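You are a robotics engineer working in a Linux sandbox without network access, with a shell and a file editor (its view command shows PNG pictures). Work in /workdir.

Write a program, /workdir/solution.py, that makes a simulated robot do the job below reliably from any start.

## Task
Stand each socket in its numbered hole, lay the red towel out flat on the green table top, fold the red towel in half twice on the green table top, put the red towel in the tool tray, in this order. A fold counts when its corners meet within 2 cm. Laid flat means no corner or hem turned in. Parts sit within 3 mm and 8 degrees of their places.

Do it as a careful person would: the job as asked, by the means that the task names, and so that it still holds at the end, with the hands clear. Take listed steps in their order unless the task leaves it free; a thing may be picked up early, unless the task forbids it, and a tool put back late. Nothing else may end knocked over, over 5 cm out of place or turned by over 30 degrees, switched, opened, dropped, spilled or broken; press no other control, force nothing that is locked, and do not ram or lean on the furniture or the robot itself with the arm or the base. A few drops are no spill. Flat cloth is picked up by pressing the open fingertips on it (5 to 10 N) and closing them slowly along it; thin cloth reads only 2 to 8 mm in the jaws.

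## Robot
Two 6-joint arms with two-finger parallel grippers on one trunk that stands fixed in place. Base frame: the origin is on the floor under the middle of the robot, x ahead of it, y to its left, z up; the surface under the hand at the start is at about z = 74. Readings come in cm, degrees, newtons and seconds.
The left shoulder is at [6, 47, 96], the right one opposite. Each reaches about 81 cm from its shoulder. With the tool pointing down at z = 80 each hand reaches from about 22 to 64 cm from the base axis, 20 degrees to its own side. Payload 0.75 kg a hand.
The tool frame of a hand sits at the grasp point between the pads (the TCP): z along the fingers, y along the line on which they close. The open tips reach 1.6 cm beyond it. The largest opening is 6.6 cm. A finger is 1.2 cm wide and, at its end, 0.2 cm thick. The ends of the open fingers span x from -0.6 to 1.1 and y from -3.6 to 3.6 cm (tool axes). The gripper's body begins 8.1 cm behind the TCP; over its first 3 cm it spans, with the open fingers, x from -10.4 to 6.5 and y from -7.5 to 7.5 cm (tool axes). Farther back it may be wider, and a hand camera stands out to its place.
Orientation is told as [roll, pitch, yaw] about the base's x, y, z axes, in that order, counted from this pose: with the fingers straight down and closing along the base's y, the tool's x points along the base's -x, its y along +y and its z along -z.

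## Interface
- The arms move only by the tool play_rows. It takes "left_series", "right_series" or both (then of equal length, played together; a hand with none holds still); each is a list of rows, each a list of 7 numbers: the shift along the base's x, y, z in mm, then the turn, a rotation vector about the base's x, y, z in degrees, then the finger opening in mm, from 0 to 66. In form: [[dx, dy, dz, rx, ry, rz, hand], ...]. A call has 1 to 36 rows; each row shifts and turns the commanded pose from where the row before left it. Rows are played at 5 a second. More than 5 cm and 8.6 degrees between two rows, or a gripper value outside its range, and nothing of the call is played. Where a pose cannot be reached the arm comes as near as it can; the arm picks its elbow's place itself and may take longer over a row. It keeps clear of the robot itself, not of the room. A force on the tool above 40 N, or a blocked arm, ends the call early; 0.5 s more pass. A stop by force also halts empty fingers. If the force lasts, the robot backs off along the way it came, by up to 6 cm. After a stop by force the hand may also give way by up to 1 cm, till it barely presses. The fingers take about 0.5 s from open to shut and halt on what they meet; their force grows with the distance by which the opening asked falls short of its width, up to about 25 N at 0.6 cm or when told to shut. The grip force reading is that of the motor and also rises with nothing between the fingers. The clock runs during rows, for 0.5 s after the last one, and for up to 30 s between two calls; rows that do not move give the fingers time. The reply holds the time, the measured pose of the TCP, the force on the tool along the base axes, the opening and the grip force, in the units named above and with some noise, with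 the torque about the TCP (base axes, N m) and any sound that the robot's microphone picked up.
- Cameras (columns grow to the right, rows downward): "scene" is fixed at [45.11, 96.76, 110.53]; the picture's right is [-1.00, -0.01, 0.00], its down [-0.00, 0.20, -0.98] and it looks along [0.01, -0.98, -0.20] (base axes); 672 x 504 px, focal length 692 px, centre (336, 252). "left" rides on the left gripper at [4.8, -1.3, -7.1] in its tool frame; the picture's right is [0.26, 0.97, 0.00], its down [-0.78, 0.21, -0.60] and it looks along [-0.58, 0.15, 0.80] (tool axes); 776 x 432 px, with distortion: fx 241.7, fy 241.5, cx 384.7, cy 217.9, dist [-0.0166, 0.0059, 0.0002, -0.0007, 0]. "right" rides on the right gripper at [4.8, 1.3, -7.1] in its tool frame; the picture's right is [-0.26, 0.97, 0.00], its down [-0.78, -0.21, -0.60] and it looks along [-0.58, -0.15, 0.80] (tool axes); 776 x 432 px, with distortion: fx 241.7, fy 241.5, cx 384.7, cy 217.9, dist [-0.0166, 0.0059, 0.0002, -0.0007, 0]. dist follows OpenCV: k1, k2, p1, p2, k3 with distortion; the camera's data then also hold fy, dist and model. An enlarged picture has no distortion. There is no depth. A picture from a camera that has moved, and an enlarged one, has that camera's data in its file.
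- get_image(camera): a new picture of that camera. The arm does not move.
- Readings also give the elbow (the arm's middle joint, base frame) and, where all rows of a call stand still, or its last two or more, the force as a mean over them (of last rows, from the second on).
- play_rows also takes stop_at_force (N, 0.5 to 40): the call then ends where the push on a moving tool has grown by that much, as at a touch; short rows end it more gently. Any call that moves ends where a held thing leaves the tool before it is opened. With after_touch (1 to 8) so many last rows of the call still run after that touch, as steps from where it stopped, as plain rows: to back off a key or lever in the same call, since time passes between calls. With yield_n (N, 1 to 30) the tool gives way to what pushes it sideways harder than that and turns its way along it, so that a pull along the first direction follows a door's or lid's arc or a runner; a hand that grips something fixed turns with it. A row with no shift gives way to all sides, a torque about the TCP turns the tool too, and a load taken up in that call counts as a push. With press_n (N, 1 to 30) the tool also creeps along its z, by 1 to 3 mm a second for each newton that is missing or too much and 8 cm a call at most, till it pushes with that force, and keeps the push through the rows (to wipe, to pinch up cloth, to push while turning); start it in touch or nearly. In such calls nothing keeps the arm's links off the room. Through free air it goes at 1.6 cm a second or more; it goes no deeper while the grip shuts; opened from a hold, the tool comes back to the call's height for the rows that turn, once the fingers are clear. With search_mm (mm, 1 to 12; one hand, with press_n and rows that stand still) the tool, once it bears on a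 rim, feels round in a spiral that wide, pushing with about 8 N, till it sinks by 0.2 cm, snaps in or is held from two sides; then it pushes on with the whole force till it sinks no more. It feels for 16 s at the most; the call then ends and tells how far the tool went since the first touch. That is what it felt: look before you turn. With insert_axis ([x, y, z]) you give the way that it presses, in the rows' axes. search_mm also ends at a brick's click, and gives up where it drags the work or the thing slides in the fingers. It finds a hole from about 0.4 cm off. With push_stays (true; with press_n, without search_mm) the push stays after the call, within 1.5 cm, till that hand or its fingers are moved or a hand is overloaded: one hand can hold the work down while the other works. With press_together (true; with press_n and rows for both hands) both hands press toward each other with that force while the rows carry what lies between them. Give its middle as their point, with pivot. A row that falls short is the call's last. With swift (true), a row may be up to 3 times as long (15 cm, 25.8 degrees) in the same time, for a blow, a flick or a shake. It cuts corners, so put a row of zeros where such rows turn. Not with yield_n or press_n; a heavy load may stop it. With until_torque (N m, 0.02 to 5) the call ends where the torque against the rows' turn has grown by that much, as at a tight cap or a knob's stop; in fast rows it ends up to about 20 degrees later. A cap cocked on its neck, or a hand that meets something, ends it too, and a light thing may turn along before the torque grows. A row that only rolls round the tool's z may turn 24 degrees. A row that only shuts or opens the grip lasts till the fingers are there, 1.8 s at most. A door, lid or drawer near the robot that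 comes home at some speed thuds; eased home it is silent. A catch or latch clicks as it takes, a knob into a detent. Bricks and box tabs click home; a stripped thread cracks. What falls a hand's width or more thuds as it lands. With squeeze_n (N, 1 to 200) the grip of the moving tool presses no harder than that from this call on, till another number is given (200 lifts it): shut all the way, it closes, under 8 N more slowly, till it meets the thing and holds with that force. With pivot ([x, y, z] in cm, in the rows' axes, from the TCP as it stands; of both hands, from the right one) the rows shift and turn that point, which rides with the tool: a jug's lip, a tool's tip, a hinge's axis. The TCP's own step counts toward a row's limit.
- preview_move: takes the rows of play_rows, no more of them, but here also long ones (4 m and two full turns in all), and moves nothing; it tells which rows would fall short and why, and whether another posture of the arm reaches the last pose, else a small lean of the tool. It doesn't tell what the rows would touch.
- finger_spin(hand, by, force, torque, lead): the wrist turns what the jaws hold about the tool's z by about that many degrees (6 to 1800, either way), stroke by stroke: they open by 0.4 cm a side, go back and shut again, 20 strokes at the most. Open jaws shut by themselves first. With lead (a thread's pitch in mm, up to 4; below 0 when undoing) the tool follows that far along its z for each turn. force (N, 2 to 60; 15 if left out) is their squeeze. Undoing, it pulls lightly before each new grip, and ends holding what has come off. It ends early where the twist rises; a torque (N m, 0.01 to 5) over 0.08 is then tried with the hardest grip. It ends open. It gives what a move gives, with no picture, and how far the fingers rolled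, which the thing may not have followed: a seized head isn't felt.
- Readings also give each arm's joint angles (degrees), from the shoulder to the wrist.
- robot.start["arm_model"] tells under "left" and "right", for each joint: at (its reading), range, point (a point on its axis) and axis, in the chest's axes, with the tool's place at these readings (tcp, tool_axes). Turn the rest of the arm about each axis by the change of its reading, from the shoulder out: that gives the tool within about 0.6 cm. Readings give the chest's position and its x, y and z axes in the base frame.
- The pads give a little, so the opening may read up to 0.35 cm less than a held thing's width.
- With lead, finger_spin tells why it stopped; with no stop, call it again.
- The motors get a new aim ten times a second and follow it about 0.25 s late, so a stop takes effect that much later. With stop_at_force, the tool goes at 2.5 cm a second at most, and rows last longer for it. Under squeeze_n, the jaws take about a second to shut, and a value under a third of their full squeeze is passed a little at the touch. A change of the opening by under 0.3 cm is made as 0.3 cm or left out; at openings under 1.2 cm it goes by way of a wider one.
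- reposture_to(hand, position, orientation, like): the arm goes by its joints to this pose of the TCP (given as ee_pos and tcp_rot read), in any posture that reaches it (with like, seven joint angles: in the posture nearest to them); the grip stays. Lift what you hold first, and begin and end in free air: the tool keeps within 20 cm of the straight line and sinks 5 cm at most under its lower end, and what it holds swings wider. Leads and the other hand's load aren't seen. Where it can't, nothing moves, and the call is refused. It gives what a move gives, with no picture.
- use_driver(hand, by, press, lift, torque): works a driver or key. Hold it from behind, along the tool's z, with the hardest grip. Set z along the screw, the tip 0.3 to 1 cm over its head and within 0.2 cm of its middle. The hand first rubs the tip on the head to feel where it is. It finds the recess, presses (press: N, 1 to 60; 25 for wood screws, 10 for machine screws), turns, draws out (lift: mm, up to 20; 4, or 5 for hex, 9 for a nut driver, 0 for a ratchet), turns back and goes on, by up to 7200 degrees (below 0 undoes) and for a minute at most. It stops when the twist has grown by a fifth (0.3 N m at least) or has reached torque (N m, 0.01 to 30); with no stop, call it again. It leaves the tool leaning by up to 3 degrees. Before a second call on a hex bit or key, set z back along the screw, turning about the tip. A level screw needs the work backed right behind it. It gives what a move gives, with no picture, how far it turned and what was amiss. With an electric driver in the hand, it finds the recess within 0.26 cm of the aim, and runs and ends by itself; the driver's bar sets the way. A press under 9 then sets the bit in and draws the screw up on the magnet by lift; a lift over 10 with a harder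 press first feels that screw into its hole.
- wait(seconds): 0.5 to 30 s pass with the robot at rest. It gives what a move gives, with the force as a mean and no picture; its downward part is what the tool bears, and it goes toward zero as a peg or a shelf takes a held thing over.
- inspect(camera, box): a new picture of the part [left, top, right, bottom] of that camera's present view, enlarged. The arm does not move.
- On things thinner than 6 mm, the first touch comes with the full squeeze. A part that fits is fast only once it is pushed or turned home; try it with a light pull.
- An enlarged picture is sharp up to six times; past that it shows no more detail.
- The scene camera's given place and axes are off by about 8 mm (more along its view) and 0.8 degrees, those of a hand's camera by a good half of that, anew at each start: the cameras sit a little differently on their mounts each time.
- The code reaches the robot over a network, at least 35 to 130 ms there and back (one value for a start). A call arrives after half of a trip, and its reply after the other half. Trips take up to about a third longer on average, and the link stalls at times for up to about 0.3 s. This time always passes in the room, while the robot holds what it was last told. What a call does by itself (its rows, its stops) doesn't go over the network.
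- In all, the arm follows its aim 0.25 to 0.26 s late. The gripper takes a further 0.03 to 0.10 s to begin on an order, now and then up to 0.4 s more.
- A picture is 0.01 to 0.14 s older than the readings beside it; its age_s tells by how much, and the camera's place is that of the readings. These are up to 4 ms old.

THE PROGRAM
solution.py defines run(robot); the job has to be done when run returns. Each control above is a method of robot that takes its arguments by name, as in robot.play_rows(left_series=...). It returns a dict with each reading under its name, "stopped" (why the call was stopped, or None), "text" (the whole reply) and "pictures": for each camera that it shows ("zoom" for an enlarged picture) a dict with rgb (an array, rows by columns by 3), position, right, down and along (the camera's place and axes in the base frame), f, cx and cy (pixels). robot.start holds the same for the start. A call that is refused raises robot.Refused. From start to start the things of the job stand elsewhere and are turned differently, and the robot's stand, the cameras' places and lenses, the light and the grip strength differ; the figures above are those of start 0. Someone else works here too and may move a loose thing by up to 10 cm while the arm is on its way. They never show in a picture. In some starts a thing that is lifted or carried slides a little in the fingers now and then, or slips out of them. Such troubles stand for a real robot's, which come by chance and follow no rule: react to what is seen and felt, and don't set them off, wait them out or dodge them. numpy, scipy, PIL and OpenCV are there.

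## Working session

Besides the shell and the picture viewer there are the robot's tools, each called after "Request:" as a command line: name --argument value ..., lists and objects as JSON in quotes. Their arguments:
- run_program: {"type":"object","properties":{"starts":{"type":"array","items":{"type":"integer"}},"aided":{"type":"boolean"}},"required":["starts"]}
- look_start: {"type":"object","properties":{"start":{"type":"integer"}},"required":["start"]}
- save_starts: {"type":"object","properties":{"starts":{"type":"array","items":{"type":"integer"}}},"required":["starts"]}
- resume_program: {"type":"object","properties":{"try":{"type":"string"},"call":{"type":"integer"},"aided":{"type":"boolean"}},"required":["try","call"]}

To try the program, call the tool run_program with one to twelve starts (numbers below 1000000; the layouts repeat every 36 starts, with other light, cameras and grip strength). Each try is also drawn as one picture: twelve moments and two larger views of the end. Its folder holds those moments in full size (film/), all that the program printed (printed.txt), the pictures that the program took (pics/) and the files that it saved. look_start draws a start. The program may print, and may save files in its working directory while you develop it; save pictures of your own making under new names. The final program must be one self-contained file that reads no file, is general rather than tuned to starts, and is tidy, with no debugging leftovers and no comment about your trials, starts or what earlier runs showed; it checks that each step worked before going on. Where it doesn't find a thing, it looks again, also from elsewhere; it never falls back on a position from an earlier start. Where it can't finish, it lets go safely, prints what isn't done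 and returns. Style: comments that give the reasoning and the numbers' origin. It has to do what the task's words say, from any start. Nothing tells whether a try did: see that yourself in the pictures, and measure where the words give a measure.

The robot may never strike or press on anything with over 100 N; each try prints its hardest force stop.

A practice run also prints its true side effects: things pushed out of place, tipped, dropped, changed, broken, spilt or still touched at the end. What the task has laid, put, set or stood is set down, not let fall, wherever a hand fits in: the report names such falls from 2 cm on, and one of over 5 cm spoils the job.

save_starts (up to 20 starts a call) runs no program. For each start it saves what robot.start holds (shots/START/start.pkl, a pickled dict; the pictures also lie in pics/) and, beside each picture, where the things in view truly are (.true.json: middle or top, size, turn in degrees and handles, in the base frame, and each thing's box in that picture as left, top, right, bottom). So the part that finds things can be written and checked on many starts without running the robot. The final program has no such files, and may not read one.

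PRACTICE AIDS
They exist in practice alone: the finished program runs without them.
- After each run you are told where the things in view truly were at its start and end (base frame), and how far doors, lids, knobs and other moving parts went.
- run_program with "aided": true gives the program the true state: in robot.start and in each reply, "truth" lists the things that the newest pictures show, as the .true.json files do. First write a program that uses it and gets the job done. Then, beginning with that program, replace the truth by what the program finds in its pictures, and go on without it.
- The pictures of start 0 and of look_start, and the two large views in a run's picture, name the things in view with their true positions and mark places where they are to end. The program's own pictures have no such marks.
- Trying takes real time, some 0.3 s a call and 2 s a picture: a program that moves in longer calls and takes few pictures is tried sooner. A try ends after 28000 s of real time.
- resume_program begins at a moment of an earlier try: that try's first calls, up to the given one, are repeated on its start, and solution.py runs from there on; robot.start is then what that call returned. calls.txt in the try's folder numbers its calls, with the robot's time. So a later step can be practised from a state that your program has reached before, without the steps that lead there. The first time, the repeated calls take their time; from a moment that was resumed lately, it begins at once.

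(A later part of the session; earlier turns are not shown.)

Request:
run_program --starts '[5]' --aided true

```text
start 5: the program ran to its end; ended at 80 s after 72 calls; force stops 0; side effects: tt is still touched; tt does not stay where it was left; picture: runs/010_start5/film.png
truly, at the start (base frame, cm): socket block middle [71.2, -38.2, 75.3], turned 97.0 degrees; thirteen millimetre socket middle [44.8, -54.8, 76.3], turned -95.0 degrees; seventeen millimetre socket middle [35.8, -38.4, 76.3], turned -95.0 degrees; nineteen millimetre socket middle [40.5, -46.8, 76.3], turned -95.0 degrees; twenty-two millimetre socket middle [34.4, -53.8, 76.3], turned -95.0 degrees; twenty-seven millimetre socket middle [46.2, -39.8, 76.3], turned -95.0 degrees; red towel middle [45.0, -16.9, 75.7], its own corners [[41.6, -14.8, 74.1], [36.0, -25.2, 77.6], [47.6, -31.8, 74.1], [57.1, -9.3, 74.1]], 33% lying open; green table top top [60.0, 7.7, 74.0], turned 90.0 degrees; tray top [40.5, -47.3, 74.4], turned -95.0 degrees; tool tray middle [40.5, -47.3, 75.1], turned -95.0 degrees
truly, at the end (base frame, cm): socket block middle [71.2, -38.2, 75.3], turned 97.0 degrees; thirteen millimetre socket middle [44.8, -54.8, 76.3], turned -95.0 degrees; seventeen millimetre socket middle [35.8, -38.4, 76.3], turned -95.0 degrees; nineteen millimetre socket middle [40.5, -46.8, 76.3], turned -95.0 degrees; twenty-two millimetre socket middle [70.1, -35.0, 81.2], turned -14.0 degrees; twenty-seven millimetre socket middle [46.2, -39.8, 76.3], turned -95.0 degrees; red towel middle [45.0, -16.9, 75.7], its own corners [[41.6, -14.8, 74.1], [36.0, -25.2, 77.6], [47.6, -31.8, 74.1], [57.1, -9.3, 74.1]], 33% lying open; green table top top [60.0, 7.7,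 74.0], turned 90.0 degrees; tray top [40.5, -47.3, 74.4], turned -95.0 degrees; tool tray middle [40.5, -47.3, 75.1], turned -95.0 degrees; folded blue t-shirt middle [45.9, 60.3, 76.9], turned -89.0 degrees; folded blue t-shirt middle [47.6, 60.8, 74.9], turned -91.0 degrees
calls 72 t 80.2 wall 149
```

```bash
cd /workdir/runs; grep "arrived\|still\|wait\|moved" 010_start5/notes.txt | cut -c1-200
```

```text
[c28 t42 w77] arrived [ 0.   -0.05  3.28] q [11.7 58.8  0.  38.7 -2.5 62.8  1.9] rot [ -1.9 -19.9  10.8] [70.1, -34.8, 81.8]
[c29 t42 w79] still [0.04 0.   3.5 ] q [11.7 58.5  0.  38.9 -2.5 62.6  1.9] rot [ -1.9 -20.1  10.8] [70.1, -34.8, 82.0]
[c30 t43 w81] still [0.04 0.01 3.52] q [11.7 58.5  0.  38.9 -2.5 62.6  1.9] rot [ -1.9 -20.1  10.8] [70.1, -34.8, 82.0]
[c31 t44 w82] still [0.04 0.01 3.54] q [11.7 58.5  0.  38.9 -2.5 62.6  1.9] rot [ -1.9 -20.1  10.8] [70.1, -34.7, 82.0]
[c32 t45 w84] still [0.03 0.02 3.54] q [11.7 58.4  0.  39.  -2.5 62.6  1.9] rot [ -1.9 -20.1  10.8] [70.1, -34.7, 82.0]
[c33 t46 w85] still [0.02 0.02 3.55] q [11.7 58.4  0.  39.1 -2.5 62.5  1.9] rot [ -1.9 -20.1  10.8] [70.1, -34.7, 82.0]
[c34 t47 w87] wait [0.01 0.   3.56] q [11.7 58.3  0.  39.1 -2.5 62.5  1.9] rot [ -1.9 -20.1  10.8] [70.1, -34.7, 82.1]
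[c35 t48 w89] wait [0.01 0.   3.59] q [11.7 58.3  0.  39.1 -2.5 62.5  1.9] rot [ -1.9 -20.1  10.8] [70.1, -34.7, 82.1]
[c36 t49 w92] wait [0.01 0.02 3.62] q [11.7 58.3  0.  39.2 -2.5 62.5  1.9] rot [ -1.9 -20.2  10.9] [70.1, -34.7, 82.1]
[c37 t50 w93] moved [0.1, 0, 0] err [-0.12  0.09  0.01] [-0.01  0.11  3.63] q [11.6 58.2  0.  39.2 -2.  62.5  1.8] rot [ -1.5 -20.2  10.7] [70.1, -34.7, 82.2]
[c38 t50 w95] still [0.07 0.04 3.77] q [11.6 58.2  0.  39.  -2.  62.5  1.7] rot [ -1.5 -20.3  10.7] [70.2, -34.7, 82.3]
[c39 t51 w96] wait [0.11 0.06 3.84] q [11.6 58.2  0.  39.  -2.  62.5  1.7] rot [ -1.4 -20.4  10.7] [70.2, -34.7, 82.3]
[c40 t52 w98] moved [0.1, 0, 0] err [ 0.02 -0.04 -0.25] [0.23 0.02 3.59] q [11.5 58.1  0.  39.6 -2.1 61.5  1.7] rot [ -1.6 -20.8  10.7] [70.3, -34.7, 82.1]
[c41 t53 w99] still [0.24 0.01 3.61] q [11.5 58.1  0.  39.6 -2.1 61.5  1.7] rot [ -1.6 -20.9  10.7] [70.3, -34.7, 82.1]
[c42 t54 w101] wait [0.24 0.01 3.63] q [11.5 58.   0.  39.7 -2.1 61.5  1.7] rot [ -1.6 -20.9  10.7] [70.3, -34.7, 82.2]
[c43 t55 w103] moved [0, 0.1, 0] err [ 0.01 -0.1   0.05] [0.25 0.01 3.68] q [11.5 58.   0.  39.7 -2.2 61.5  1.7] rot [ -1.6 -20.9  10.8] [70.3, -34.8, 82.2]
[c44 t56 w104] still [0.26 0.01 3.73] q [11.5 58.   0.  39.6 -2.2 61.5  1.7] rot [ -1.6 -20.9  10.8] [70.4, -34.8, 82.2]
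[c45 t57 w106] wait [ 0.29 -0.02  3.78] q [11.5 58.   0.  39.6 -2.2 61.5  1.7] rot [ -1.6 -21.   10.8] [70.4, -34.8, 82.3]
[c46 t57 w107] moved [0, 0.1, 0] err [ 0.01 -0.1   0.04] [ 0.3  -0.02  3.82] q [11.5 57.9  0.  39.6 -2.2 61.5  1.7] rot [ -1.6 -21.   10.8] [70.4, -34.8, 82.3]
[c47 t58 w109] still [ 0.3  -0.    3.86] q [11.6 57.9  0.  39.6 -2.2 61.5  1.7] rot [ -1.7 -21.1  10.8] [70.4, -34.7, 82.4]
[c48 t59 w111] wait [0.33 0.03 3.93] q [11.6 57.9  0.  39.5 -2.2 61.5  1.7] rot [ -1.7 -21.1  10.8] [70.4, -34.7, 82.4]
[c49 t60 w112] moved [0, 0, -0.2] err [-0.06 -0.01  0.17] [0.28 0.01 3.9 ] q [11.5 57.9  0.  39.6 -2.2 61.6  1.7] rot [ -1.6 -21.   10.8] [70.4, -34.7, 82.4]
[c50 t61 w114] still [0.27 0.   3.85] q [11.6 57.9  0.  39.7 -2.2 61.5  1.7] rot [ -1.6 -21.   10.8] [70.4, -34.7, 82.4]
[c51 t62 w116] wait [0.25 0.01 3.8 ] q [11.6 57.9  0.  39.7 -2.2 61.5  1.7] rot [ -1.6 -21.   10.8] [70.3, -34.7, 82.3]
[c52 t63 w117] moved [0, 0, -0.2] err [-0.05 -0.01 -0.07] [0.2  0.   3.53] q [11.6 58.2  0.  39.7 -2.2 61.5  1.7] rot [ -1.6 -20.8  10.8] [70.3, -34.7, 82.0]
[c53 t63 w119] still [0.21 0.   3.54] q [11.6 58.2  0.  39.6 -2.2 61.5  1.7] rot [ -1.6 -20.8  10.8] [70.3, -34.7, 82.1]
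[c54 t64 w121] wait [0.22 0.01 3.54] q [11.6 58.2  0.  39.6 -2.2 61.5  1.7] rot [ -1.6 -20.8  10.8] [70.3, -34.7, 82.1]
[c55 t65 w122] moved [-0.1, 0, 0] err [ 0.09  0.01 -0.01] [0.21 0.02 3.53] q [11.6 58.2  0.  39.6 -2.2 61.5  1.7] rot [ -1.6 -20.8  10.8] [70.3, -34.7, 82.1]
[c56 t66 w123] still [0.21 0.02 3.52] q [11.6 58.2  0.  39.5 -2.2 61.6  1.7] rot [ -1.6 -20.8  10.8] [70.3, -34.7, 82.0]
[c57 t67 w125] wait [0.21 0.02 3.51] q [11.6 58.2  0.  39.5 -2.2 61.6  1.7] rot [ -1.6 -20.7  10.8] [70.3, -34.7, 82.0]
[c58 t68 w126] moved [-0.1, 0, 0] err [ 0.1  -0.   -0.01] [0.21 0.02 3.5 ] q [11.6 58.3  0.  39.5 -2.2 61.6  1.7] rot [ -1.6 -20.7  10.8] [70.3, -34.7, 82.0]
[c59 t69 w127] still [0.21 0.03 3.49] q [11.6 58.3  0.  39.5 -2.2 61.6  1.7] rot [ -1.6 -20.7  10.8] [70.3, -34.7, 82.0]
[c60 t70 w130] wait [0.21 0.04 3.47] q [11.6 58.3  0.  39.5 -2.2 61.6  1.7] rot [ -1.6 -20.7  10.8] [70.3, -34.7, 82.0]
[c61 t70 w131] moved [0, -0.1, 0] err [-0.15 -0.01 -0.29] [ 0.05 -0.07  3.17] q [11.5 58.3  0.  39.9 -2.2 61.5  1.7] rot [ -1.7 -20.3  10.8] [70.2, -34.8, 81.7]
[c62 t71 w133] still [ 0.04 -0.09  3.14] q [11.5 58.3  0.  40.  -2.2 61.5  1.7] rot [ -1.7 -20.3  10.8] [70.1, -34.8, 81.7]
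[c63 t72 w134] wait [ 0.02 -0.09  3.11] q [11.5 58.3  0.  40.  -2.2 61.5  1.7] rot [ -1.7 -20.3  10.8] [70.1, -34.8, 81.6]
[c64 t73 w136] moved [0, -0.1, 0] err [-0.01  0.04  0.22] [ 0.02 -0.15  3.33] q [11.3 58.3  0.  39.5 -1.6 62.1  1.4] rot [ -1.1 -20.1  10.5] [70.1, -34.9, 81.9]
[c65 t74 w137] still [ 0.06 -0.17  3.43] q [11.2 58.4  0.  39.3 -1.5 62.2  1.3] rot [ -1.1 -20.2  10.5] [70.2, -34.9, 82.0]
[c66 t75 w139] wait [ 0.08 -0.18  3.43] q [11.2 58.4  0.  39.3 -1.5 62.2  1.3] rot [ -1.1 -20.2  10.5] [70.2, -34.9, 82.0]
[c67 t76 w141] moved [0, 0, -0.2] err [ 0.08 -0.12 -0.07] [ 0.16 -0.3   3.16] q [11.3 58.5  0.  39.7 -2.3 61.5  1.6] rot [ -1.8 -20.4  10.8] [70.3, -35.0, 81.7]
[c68 t77 w142] still [ 0.12 -0.3   3.  ] q [11.4 58.6  0.  39.7 -2.4 61.6  1.6] rot [ -1.9 -20.2  10.8] [70.2, -35.0, 81.5]
[c69 t78 w144] wait [ 0.12 -0.29  2.99] q [11.4 58.6  0.  39.6 -2.4 61.6  1.6] rot [ -1.9 -20.2  10.9] [70.2, -35.0, 81.5]
[c70 t78 w145] moved [0, 0, -0.2] err [-0.09 -0.01 -0.05] [ 0.03 -0.31  2.74] q [11.4 58.8  0.  39.6 -2.3 61.6  1.6] rot [ -1.9 -20.   10.8] [70.2, -35.0, 81.3]
[c71 t79 w146] still [ 0.01 -0.24  2.71] q [11.3 58.9  0.  39.6 -1.9 61.6  1.5] rot [ -1.4 -20.   10.6] [70.1, -35.0, 81.3]
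[c72 t80 w149] wait [ 0.01 -0.26  2.69] q [11.3 58.9  0.  39.6 -1.9 61.6  1.5] rot [ -1.4 -20.   10.6] [70.1, -35.0, 81.2]
```

```bash
cd /workdir; ls; ls dev; wc -l dev/*.py
```

```text
dev
pics
runs
shots
solution.py
start0
tab.py
v
ba.py
ba2.py
ba_10.pkl
ba_23.pkl
build.sh
devlib.py
e1.py
e2.py
e3.py
e4.py
e5.py
e6.py
err_10.pkl
err_23.pkl
fit.py
hooks.py
kin.py
lag.py
mont.py
p1_core.py
p2_vision.py
p3_sockets.py
t_cal.py
t_cal2.py
t_col.py
t_creep.py
t_err.py
t_fk.py
t_geo.py
t_ins.py
t_lag.py
t_lag2.py
t_lag3.py
t_lag4.py
t_lay.py
t_lay2.py
t_plan.py
t_show.py
t_sock.py
t_v1.py
x0.py
    77 dev/ba.py
    51 dev/ba2.py
    39 dev/devlib.py
    22 dev/e1.py
    32 dev/e2.py
    24 dev/e3.py
    92 dev/e4.py
    12 dev/e5.py
    27 dev/e6.py
    31 dev/fit.py
    38 dev/hooks.py
    38 dev/kin.py
    24 dev/lag.py
    16 dev/mont.py
   527 dev/p1_core.py
   277 dev/p2_vision.py
   444 dev/p3_sockets.py
    25 dev/t_cal.py
    17 dev/t_cal2.py
    19 dev/t_col.py
    13 dev/t_creep.py
    22 dev/t_err.py
    15 dev/t_fk.py
    27 dev/t_geo.py
    31 dev/t_ins.py
    17 dev/t_lag.py
    23 dev/t_lag2.py
    18 dev/t_lag3.py
    28 dev/t_lag4.py
    23 dev/t_lay.py
    18 dev/t_lay2.py
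    27 dev/t_plan.py
     6 dev/t_show.py
    10 dev/t_sock.py
    10 dev/t_v1.py
    50 dev/x0.py
  2170 total
```

```bash
cd /workdir/dev; cat p1_core.py
```

```text
"""Sockets into their block; then the towel: laid flat, folded twice and put in the tray.

Lengths are in cm in the base frame and angles in radians, unless a name says otherwise.
"""
import itertools

import cv2
import numpy as np
from scipy import ndimage, optimize
from scipy.spatial.transform import Rotation

TABLE = 74.0                  # height of the table top (robot description)
UP = np.array([0.0, 0.0, 1.0])
DEG = np.pi / 180
FULL_OPEN = 6.6               # largest opening of the jaws
TIP = 1.6                     # the fingertips reach this far beyond the TCP


class Trouble(Exception):
    """A step cannot be done; the message says which."""


# ---------------------------------------------------------------------------- geometry

def turn(vector):
    """Rotation matrix of a rotation vector."""
    return cv2.Rodrigues(np.asarray(vector, float))[0]


def turn_of(matrix):
    """Rotation vector of a rotation matrix."""
    return Rotation.from_matrix(matrix).as_rotvec()


def about_y(angle):
    c, s = np.cos(angle), np.sin(angle)
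    return np.array([[c, 0, s], [0, 1, 0], [-s, 0, c]])


def about_z(angle):
    c, s = np.cos(angle), np.sin(angle)
    return np.array([[c, -s, 0], [s, c, 0], [0, 0, 1]])


def hand_axes(heading, tilt=0.0):
    """Tool axes with level jaws, the fingers leaning from straight down by tilt toward heading."""
    return about_z(heading) @ about_y(np.pi - tilt)


def wrap(angle):
    return (angle + np.pi) % (2 * np.pi) - np.pi


def norm(vector):
    return np.linalg.norm(vector, axis=-1)


def unit(vector):
    return vector / np.maximum(norm(vector), 1e-9)[..., None]


def direction(angle):
    return np.array([np.cos(angle), np.sin(angle)])


def bearing(vector):
    return np.arctan2(vector[1], vector[0])


def left_of(vector):
    return np.array([-vector[1], vector[0]])


def at_height(points, z):
    """Points of the plan view (x, y), given the height z."""
    points = np.asarray(points, float)[..., :2]
    return np.concatenate([points, np.full(points.shape[:-1] + (1,), z)], -1)


def between(a, b, share):
    """The pose that lies this share of the way from pose a to pose b; a pose is (place, axes)."""
    return a[0] + share * (b[0] - a[0]), turn(share * turn_of(b[1] @ a[1].T)) @ a[1]


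# ---------------------------------------------------------------------------- arms

# Link lengths and the crank in the upper arm, from the joint points of arm_model.
UPPER_ARM, FOREARM, HAND, CRANK = 30.585, 30.0, 19.97, 11.23 * DEG
MOVING_JOINTS = [0, 1, 3, 4, 5, 6]      # the third of the seven joints that are read is a dummy
# Half the dead band of each joint: a joint that turns back stands still until its aim has moved
# by twice this. Measured by stepping the tool to and fro and comparing aim and reading.
DEAD_BAND = np.array([0.12, 0.5, 0.45, 0.05, 0.12, 0.05]) * DEG
# To lift the arm, the shoulder needs this much more for each cm that the hand is out.
LIFT_BAND = np.array([0, 0.03, 0, 0, 0, 0]) * DEG
# Corners of the hand in the tool's axes, from the robot description: the bases of the fingers,
# the bracket on its back, the camera, and the wrist.
HAND_CORNERS = np.array([[x, side * y, z] for side in (-1, 1) for x, y, z in (
    (-1.5, 7.0, -8.1), (1.5, 7.0, -8.1), (-1.5, 7.0, -11.1), (1.5, 7.0, -11.1), (-10.4, 2.5, -8.1),
    (-10.4, 2.5, -13.0), (6.5, 3.5, -7.0), (6.5, 3.5, -11.1), (4.0, 4.0, -22.0), (-4.0, 4.0, -22.0))])


class Arm:
    """Kinematics of one arm. Its joint readings are off by constant angles, and its camera sits
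    a little off its given place; calibrate() finds both, and all poses here are true ones."""

    def __init__(self, name, start):
        model = start["arm_model"][name]
        self.name = name
        self.side = 1 if name == "left" else -1
        self.shoulder = np.array(model["point"][1]) + start["chest position"]
        self.range = np.array(model["range"])[MOVING_JOINTS] * DEG
        # The left arm counts its three rolling joints the other way round.
        self.signs = np.array([-self.side, 1, 1, -self.side, 1, -self.side])
        self.read = np.array(model["at"])[MOVING_JOINTS] * DEG * self.signs
        place, axes = self.forward(self.read)
        picture = start["pictures"][name]
        self.given_mount = (axes.T @ (picture["position"] - place), axes.T @ picture_axes(picture))
        self.balance = colour_balance(picture["rgb"])
        self.errors = np.zeros(12)      # joint offsets, then shift and turn of the camera
        self.lead = np.zeros(6)         # how far each joint's aim is ahead of the joint
        self.asked = FULL_OPEN
        self.opening = start[name + "_opening"]
        self.force = np.zeros(3)

    def forward(self, q):
        upper, fore = q[1] + CRANK, q[1] + q[2]
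        out = UPPER_ARM * np.sin(upper) + FOREARM * np.sin(fore)
        up = UPPER_ARM * np.cos(upper) + FOREARM * np.cos(fore)
        axes = about_z(q[0]) @ about_y(fore) @ about_z(q[3]) @ about_y(q[4]) @ about_z(q[5])
        wrist = self.shoulder + [out * np.cos(q[0]), out * np.sin(q[0]), up]
        return wrist + HAND * axes[:, 2], axes

    def inverse(self, pose, near=None):
        """Joint angles with the elbow up; a pose out of reach gives a straight elbow."""
        place, axes = pose
        wrist = place - HAND * axes[:, 2] - self.shoulder
        span = norm(wrist)
        bend = np.arccos(np.clip((span ** 2 - UPPER_ARM ** 2 - FOREARM ** 2)
                                 / (2 * UPPER_ARM * FOREARM), -1, 1))
        upper = (np.arctan2(np.hypot(wrist[0], wrist[1]), wrist[2])
                 - np.arctan2(FOREARM * np.sin(bend), UPPER_ARM + FOREARM * np.cos(bend)))
        waist = bearing(wrist)
        m = (about_z(waist) @ about_y(upper + bend)).T @ axes
        q = np.array([waist, upper - CRANK, bend + CRANK, np.arctan2(m[1, 2], m[0, 2]),
                      np.arccos(np.clip(m[2, 2], -1, 1)), np.arctan2(m[2, 1], -m[2, 0])])
        if near is None:
            return q
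        # The wrist has a second, flipped posture; an arm under way stays in the nearer one.
        flipped = q * [1, 1, 1, 1, -1, 1] + [0, 0, 0, np.pi, 0, np.pi]
        return near + min(wrap(q - near), wrap(flipped - near), key=norm)

    def margin(self, pose):
        """The angle by which the joints stay inside their useful ranges at this pose. The elbow
        keeps 14 degrees off straight and the wrist 15, as small steps need large turns there."""
        q = self.inverse(pose) - self.errors[:6]
        low, high = self.range.T.copy()
        low[2], low[4] = CRANK + 14 * DEG, 15 * DEG
        low[3], high[3] = -100 * DEG, 100 * DEG
        return min((q - low).min(), (high - q).min()) - 2 * DEG

    def pose(self):
        return self.forward(self.read + self.errors[:6])

    def tip(self):
        place, axes = self.pose()
        return place + TIP * axes[:, 2]

    def camera(self, read, errors=None):
        errors = self.errors if errors is None else errors
        place, axes = self.forward(read + errors[:6])
        shift, mount = self.given_mount
        return place + axes @ (shift + errors[6:9]), axes @ turn(errors[9:]) @ mount

    def radial(self, point):
        """The heading from the shoulder to a point."""
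        return bearing(np.asarray(point)[:2] - self.shoulder[:2])

    def within_band(self, lead, joints):
        out = norm(self.forward(joints)[0][:2] - self.shoulder[:2])
        return np.clip(lead, -DEAD_BAND - LIFT_BAND * out, DEAD_BAND)

    def take(self, reply, aim=None):
        """Note a reply's readings. aim: the last row's joint angles and their lead."""
        name = self.name
        axes = Rotation.from_euler("xyz", reply[name + "_tcp_rot"], degrees=True).as_matrix()
        coarse = np.array(reply[name + "_joint angles"])[MOVING_JOINTS] * DEG * self.signs
        fine = self.inverse((np.array(reply[name + "_ee_pos"]), axes @ hand_axes(0)), coarse)
        # The pose is read more finely than the joints, but fixes them badly near a singularity.
        read = fine if np.abs(fine - coarse).max() < 0.4 * DEG else coarse
        joints, lead = aim or (self.read, self.lead)
        # A joint that has followed its aim is at the edge of its band, wherever it came to rest.
        followed = (read - self.read) * np.sign(lead) > 0.15 * DEG
        lead = np.where(followed & (np.abs(lead) >= DEAD_BAND), lead, joints + lead - read)
        if "commanded pose is now the measured one" in (reply.get("stopped") or ""):
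            lead = np.zeros(6)
        self.lead, self.read = self.within_band(lead, read), read
        self.opening = reply[name + "_opening"]
        self.force = np.array(reply[name + "_wrist_force"])

    def rows(self, poses):
        """Rows that lead through these poses, each joint's aim led across its dead band."""
        path = [self.read]
        for pose in poses:
            path.append(self.inverse(pose, path[-1] + self.errors[:6]) - self.errors[:6])
        # A joint is worth leading across its band only where it has a tenth of a degree to go.
        moving = np.ptp(path, axis=0) > 0.1 * DEG
        lead, rows = self.lead, []
        before = self.forward(self.read + lead)
        for joints, goal in zip(path, path[1:]):
            lead = self.within_band(lead + 20 * moving * (goal - joints), goal)
            after = self.forward(goal + lead)
            rows.append((np.r_[10 * (after[0] - before[0]), turn_of(after[1] @ before[1].T) / DEG], (goal, lead)))
            before = after
        return rows

    def steered(self, point, target, axes):
        """The pose near axes that takes a point of the hand (in the tool's axes) to target with
        the elbow still. In a short way down the elbow hardly turns, so its dead band would show in
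        full as a side step; the wrist, with half the band and half the lever, stands in for it."""
        joints = self.read + self.errors[:6]

        def pose(steps):
            return self.forward(joints + np.insert(steps, 2, 0))

        def misfit(steps):
            place, turned = pose(steps)
            return np.r_[(place + turned @ point - target) / 0.01, turn_of(turned @ axes.T) / DEG]

        return pose(optimize.least_squares(misfit, np.zeros(5)).x)

    def dipped(self, depth):
        """The pose that lies depth lower by a turn of the shoulder alone."""
        out = norm(self.pose()[0][:2] - self.shoulder[:2])
        return self.forward(self.read + self.errors[:6] + [0, depth / out, 0, 0, 0, 0])


class Rig:
    """The robot: moves, grips and pictures, all in true poses."""

    def __init__(self, robot):
        self.robot = robot
        self.left, self.right = Arm("left", robot.start), Arm("right", robot.start)
        self.arms = (self.left, self.right)
        self.wall = -np.inf             # y of the wall at the table's right end, once it is seen

    def wall_gap(self, pose):
        return (pose[0] + HAND_CORNERS @ pose[1].T)[:, 1].min() - self.wall

    def fits(self, arm, *poses):
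        """How freely an arm takes these poses: its least margin, where a cm beyond the first to
        the wall counts like 5 degrees in a joint. Below zero it cannot take them."""
        return min(min(arm.margin(pose), (self.wall_gap(pose) - 1) * 5 * DEG) for pose in poses)

    def way(self, start, goal, height):
        """Waypoints that rise to height, cross over, keeping off the wall, and come down."""
        ends = [(at_height(place, max(place[2], height)), axes) for place, axes in (start, goal)]
        across = [between(*ends, share) for share in np.linspace(0, 1, 7)]
        across[1:-1] = [(place + [0, max(0, 1.5 - self.wall_gap((place, axes))), 0], axes) for place, axes in across[1:-1]]
        return across + [goal]

    def travel(self, arm, goal, height=84.0, **options):
        return self.go(arm, *self.way(arm.pose(), goal, height), **options)

    def play(self, rows, openings, **options):
        """Play rows ({arm: [(step, aim), ...]}) with an opening for each; True if none stopped."""
        count = len(next(iter(rows.values())))
        for first in range(0, count, 36):
            part = slice(first, first + 36)
            series = {arm.name + "_series": [[*map(float, step), 10 * float(opening)] for
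                                             (step, _), opening in zip(rows[arm][part], openings[arm][part])]
                      for arm in rows}
            reply = self.robot.play_rows(**series, **options)
            for arm in self.arms:
                arm.take(reply, rows[arm][part][-1][1] if arm in rows else None)
            for arm in rows:
                arm.asked = openings[arm][part][-1]
            if reply["stopped"] or any("out of reach" in key for key in reply):
                return False
        return True

    def move(self, paths, speed=16.0, openings=None, rest=0, **options):
        """Move arms together along their waypoints ({arm: [pose, ...]}, equally many), at up to
        speed (cm/s), easing in and out; then stand for rest rows."""
        paths = {arm: [arm.pose()] + list(path) for arm, path in paths.items()}
        # Legs are timed by the slower hand; 30 degrees a second stays inside a row's limit.
        legs = np.max([[max(norm(b[0] - a[0]) / speed, norm(turn_of(b[1] @ a[1].T)) / (30 * DEG))
                        for a, b in zip(path, path[1:])] for path in paths.values()], axis=0)
        marks = np.r_[0, np.cumsum(legs + 1e-6)]
        count = int(np.ceil(marks[-1] * 5))
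        pace = np.ones(1) if count <= 1 else np.r_[0.5, np.ones(count - 1), 0.35]
        where = np.interp(np.cumsum(pace) / pace.sum() * marks[-1], marks, np.arange(len(marks)))
        where = np.r_[where, np.full(rest, where[-1])]
        legs = np.minimum(where.astype(int), len(marks) - 2)
        rows = {arm: arm.rows([between(path[i], path[i + 1], w - i) for i, w in zip(legs, where)])
                for arm, path in paths.items()}
        rows = within_row_limits(rows)
        count = len(next(iter(rows.values())))
        openings = {arm: [(openings or {}).get(arm, arm.asked)] * count for arm in paths}
        return self.play(rows, openings, **options)

    def go(self, arm, *path, opening=None, **options):
        return self.move({arm: path}, openings=None if opening is None else {arm: opening}, **options)

    def settle(self, goals, within=0.15, tries=3):
        """Correct what friction left of the last move, until each TCP is at its goal."""
        for _ in range(tries):
            off = {arm: [goal] for arm, goal in goals.items() if norm(arm.pose()[0] - goal[0]) > within}
            if not off:
                return True
            self.move(off, speed=5)
        return all(norm(arm.pose()[0] - goal[0]) <= 2 * within for arm, goal in goals.items())

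    def jaws(self, openings, **options):
        """Stand still and take the jaws through these openings ({arm: [cm, ...]})."""
        rows = {arm: [(np.zeros(6), None)] * len(steps) for arm, steps in openings.items()}
        return self.play(rows, openings, **options)

    def look(self, arm):
        return View(self.robot.get_image(camera=arm.name)["pictures"][arm.name], arm)


def within_row_limits(rows):
    """Split the rows that would pass the limit of 5 cm and 8.6 degrees."""
    split = {arm: [] for arm in rows}
    for group in zip(*rows.values()):
        parts = 1 + int(max(max(norm(step[:3]) / 49, norm(step[3:]) / 8.5) for step, _ in group))
        for arm, (step, aim) in zip(rows, group):
            split[arm] += [(step / parts, aim)] * parts
    return split


# ---------------------------------------------------------------------------- pictures

def picture_axes(picture):
    u, _, vt = np.linalg.svd(np.array([picture["right"], picture["down"], picture["along"]]).T)
    return u @ vt


def hsv(rgb):
    """Hue in degrees (-180 to 180, red at 0), saturation and brightness (0 to 1)."""
    smooth = cv2.GaussianBlur(rgb.astype(np.float32) / 255, (0, 0), 0.7)
    hue, saturation, value = cv2.split(cv2.cvtColor(smooth, cv2.COLOR_RGB2HSV))
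    return np.where(hue > 180, hue - 360, hue), saturation, value


def colour_balance(rgb):
    """Gains that undo a camera's colour cast, by giving the table top one fixed green."""
    hue, saturation, value = hsv(rgb)
    table = (hue > 75) & (saturation > 0.2) & (value > 0.15)
    if table.mean() < 0.01:
        return np.ones(3)
    return np.array([0.70, 1.0, 0.76]) / np.median(rgb[table] / rgb[table][:, 1:2], axis=0)


class Plan:
    """A grid over the table, onto which pictures are redrawn as if seen from straight above.
    Rows run along x and columns along y."""

    def __init__(self, low, high, cell):
        self.low, self.cell = np.array(low, float), cell
        self.points = np.stack(np.meshgrid(np.arange(low[0], high[0], cell),
                                           np.arange(low[1], high[1], cell), indexing="ij"), -1)

    @classmethod
    def around(cls, centre, radius, cell):
        return cls(np.asarray(centre)[:2] - radius, np.asarray(centre)[:2] + radius, cell)

    def place(self, row_column):
        return self.low + self.cell * np.asarray(row_column, float)

    def sample(self, image, points):
        index = (np.asarray(points)[..., :2] - self.low) / self.cell
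        return ndimage.map_coordinates(image.astype(np.float32), np.moveaxis(index, -1, 0), order=1)


class View:
    """A hand camera's picture. It keeps the joint readings, so its pose follows the calibration."""

    def __init__(self, picture, arm):
        self.arm, self.rgb, self.opening = arm, picture["rgb"], arm.opening
        self.focal = np.array([picture["f"], picture.get("fy", picture["f"])])
        self.centre = np.array([picture["cx"], picture["cy"]])
        self.dist = np.array(picture.get("dist", np.zeros(5)), float)
        self.read = arm.read

    def pose(self):
        return self.arm.camera(self.read)

    def pixels(self, points):
        """Where points appear; those behind the camera are put far outside the picture."""
        place, axes = self.pose()
        local = (points - place) @ axes
        depth = np.maximum(local[..., 2], 1e-3)
        x, y = local[..., 0] / depth, local[..., 1] / depth
        r2 = np.minimum(x * x + y * y, 6)
        k1, k2, p1, p2, k3 = self.dist
        gain = 1 + r2 * (k1 + r2 * (k2 + r2 * k3))
        bent = np.stack([x * gain + 2 * p1 * x * y + p2 * (r2 + 2 * x * x),
                         y * gain + 2 * p2 * x * y + p1 * (r2 + 2 * y * y)], -1)
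        return np.where(local[..., 2:] > 0.5, bent * self.focal + self.centre, -1e4)

    def sights(self, pixels):
        """Lines of sight through pixels, in the camera's axes, with depth 1."""
        matrix = np.array([[self.focal[0], 0, self.centre[0]], [0, self.focal[1], self.centre[1]], [0, 0, 1]])
        flat = cv2.undistortPoints(np.array(pixels, float).reshape(-1, 1, 2), matrix, self.dist)
        return at_height(flat.reshape(-1, 2), 1.0)

    def from_above(self, plan, z, image=None):
        """The picture (or an image of its size) redrawn on the level z."""
        pixels = self.pixels(at_height(plan.points, z)).astype(np.float32)
        return cv2.remap(self.rgb if image is None else image, pixels, None, cv2.INTER_LINEAR)

    def sees(self, plan, z, slant):
        """Which points of a plan lie no farther out than slant times the camera's height over z."""
        camera = self.pose()[0]
        return norm(plan.points - camera[:2]) < slant * (camera[2] - z)

    def colours(self):
        return hsv(self.rgb * self.arm.balance)

    def green(self):
        hue, saturation, value = self.colours()
        return ((hue > 75) | (hue < -175)) & (saturation > 0.16) & (value > 0.07)

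    def red(self):
        hue, saturation, value = self.colours()
        return (hue > -25) & (hue < 17) & (saturation > 0.35) & (value > 0.06)


def disc(radius):
    size = 2 * int(round(radius)) + 1
    return cv2.getStructuringElement(cv2.MORPH_ELLIPSE, (size, size))


# ---------------------------------------------------------------------------- calibration

def table_marks(view):
    """Stains of the table top in a view: their places, lines of sight and SIFT descriptors."""
    camera = view.pose()[0]
    # Beyond 2.4 times the camera's height (25 degrees above the table) the stains smear.
    reach = min(2.4 * (camera[2] - TABLE), 50)
    plan = Plan.around(camera, reach, 0.15)
    green = view.from_above(plan, TABLE, view.green().astype(np.uint8))
    green = cv2.morphologyEx(green, cv2.MORPH_CLOSE, disc(3)) & (norm(plan.points - camera[:2]) < reach)
    green = cv2.erode(green, disc(4))
    weight = green.astype(np.float32)
    light = np.log(view.from_above(plan, TABLE)[..., 1].astype(np.float32) + 5)
    # Taking out the local mean takes out shadows and the exposure.
    light -= cv2.blur(light * weight, (35, 35)) / (cv2.blur(weight, (35, 35)) + 1e-3)
    image = np.clip(128 + 400 * light * weight, 0, 255).astype(np.uint8)
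    keys, descriptors = cv2.SIFT_create(1200, contrastThreshold=0.02).detectAndCompute(image, green)
    if len(keys) < 12:
        return None
    places = plan.place([key.pt[::-1] for key in keys])
    return places, view.sights(view.pixels(at_height(places, TABLE))), descriptors


def shared_marks(a, b):
    """Lines of sight of up to 60 stains that two views both show."""
    pairs = np.array([(m.queryIdx, m.trainIdx) for m, n in cv2.BFMatcher().knnMatch(a[2], b[2], k=2)
                      if m.distance < 0.8 * n.distance]).reshape(-1, 2)
    # 6 degrees of error in both views part a stain's two places by less than 14 cm.
    pairs = pairs[norm(a[0][pairs[:, 0]] - b[0][pairs[:, 1]]) < 14]
    if len(pairs) < 12:
        return None
    _, good = cv2.findHomography(a[0][pairs[:, 0]], b[0][pairs[:, 1]], cv2.RANSAC, 0.25)
    if good is None or good.sum() < 12:
        return None
    pairs = pairs[good.ravel() > 0]
    pairs = pairs[np.linspace(0, len(pairs) - 1, min(60, len(pairs))).astype(int)]
    return a[1][pairs[:, 0]], b[1][pairs[:, 1]]


class Calibration:
    """Finds both arms' errors: with the right ones, every stain of the table top lies at one and
    the same place in all pictures that show it."""

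    # Expected sizes of the errors, from the robot description: joints, camera shift, camera turn.
    SPREAD = np.tile([3 * DEG] * 6 + [0.6] * 3 + [0.5 * DEG] * 3, 2)

    def __init__(self, rig):
        self.arms, self.views, self.marks, self.links = rig.arms, [], [], []
        self.doubt = np.diag(self.SPREAD ** 2)

    def add(self, view):
        marks = table_marks(view)
        if marks is None:
            return
        for other, known in enumerate(self.marks):
            shared = shared_marks(marks, known)
            if shared is not None:
                self.links.append((len(self.views), other, *shared))
        self.views.append(view)
        self.marks.append(marks)

    def misfit(self, errors):
        """In pixels, how far each stain seen in one view falls from where the other view has it."""
        own = dict(zip(self.arms, errors.reshape(2, 12)))
        poses = [view.arm.camera(view.read, own[view.arm]) for view in self.views]
        misses = []
        for i, j, a, b in self.links:
            for (p, axes), (q, other_axes), here, there in ((poses[i], poses[j], a, b), (poses[j], poses[i], b, a)):
                rays = here @ axes.T
                local = (p + rays * (TABLE - p[2]) / rays[:, 2:] - q) @ other_axes
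                misses.append(local[:, :2] / local[:, 2:] - there[:, :2])
        return np.concatenate(misses) * self.views[0].focal[0]

    def solve(self):
        """Gauss-Newton steps that trust large misses less and less; gives the median miss."""
        if not self.links:
            return np.inf
        errors = np.concatenate([arm.errors for arm in self.arms])
        for _ in range(10):
            miss = self.misfit(errors)
            scale = max(1.0, 2 * np.median(norm(miss)))
            weight = np.repeat(1 / (1 + (norm(miss) / scale) ** 2), 2)
            slopes = np.array([(self.misfit(errors + step) - miss).ravel() / 1e-3
                               for step in np.diag(1e-3 * self.SPREAD)])
            normal = (slopes * weight) @ slopes.T + np.eye(24)
            step = np.linalg.solve(normal, slopes @ (weight * miss.ravel()) + errors / self.SPREAD)
            errors = errors - step * self.SPREAD
            if np.abs(step).max() < 0.01:
                break
        for arm, own in zip(self.arms, errors.reshape(2, 12)):
            arm.errors = own
        self.doubt = np.linalg.inv(normal) * np.outer(self.SPREAD, self.SPREAD)
        return np.median(norm(self.misfit(errors)))
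```

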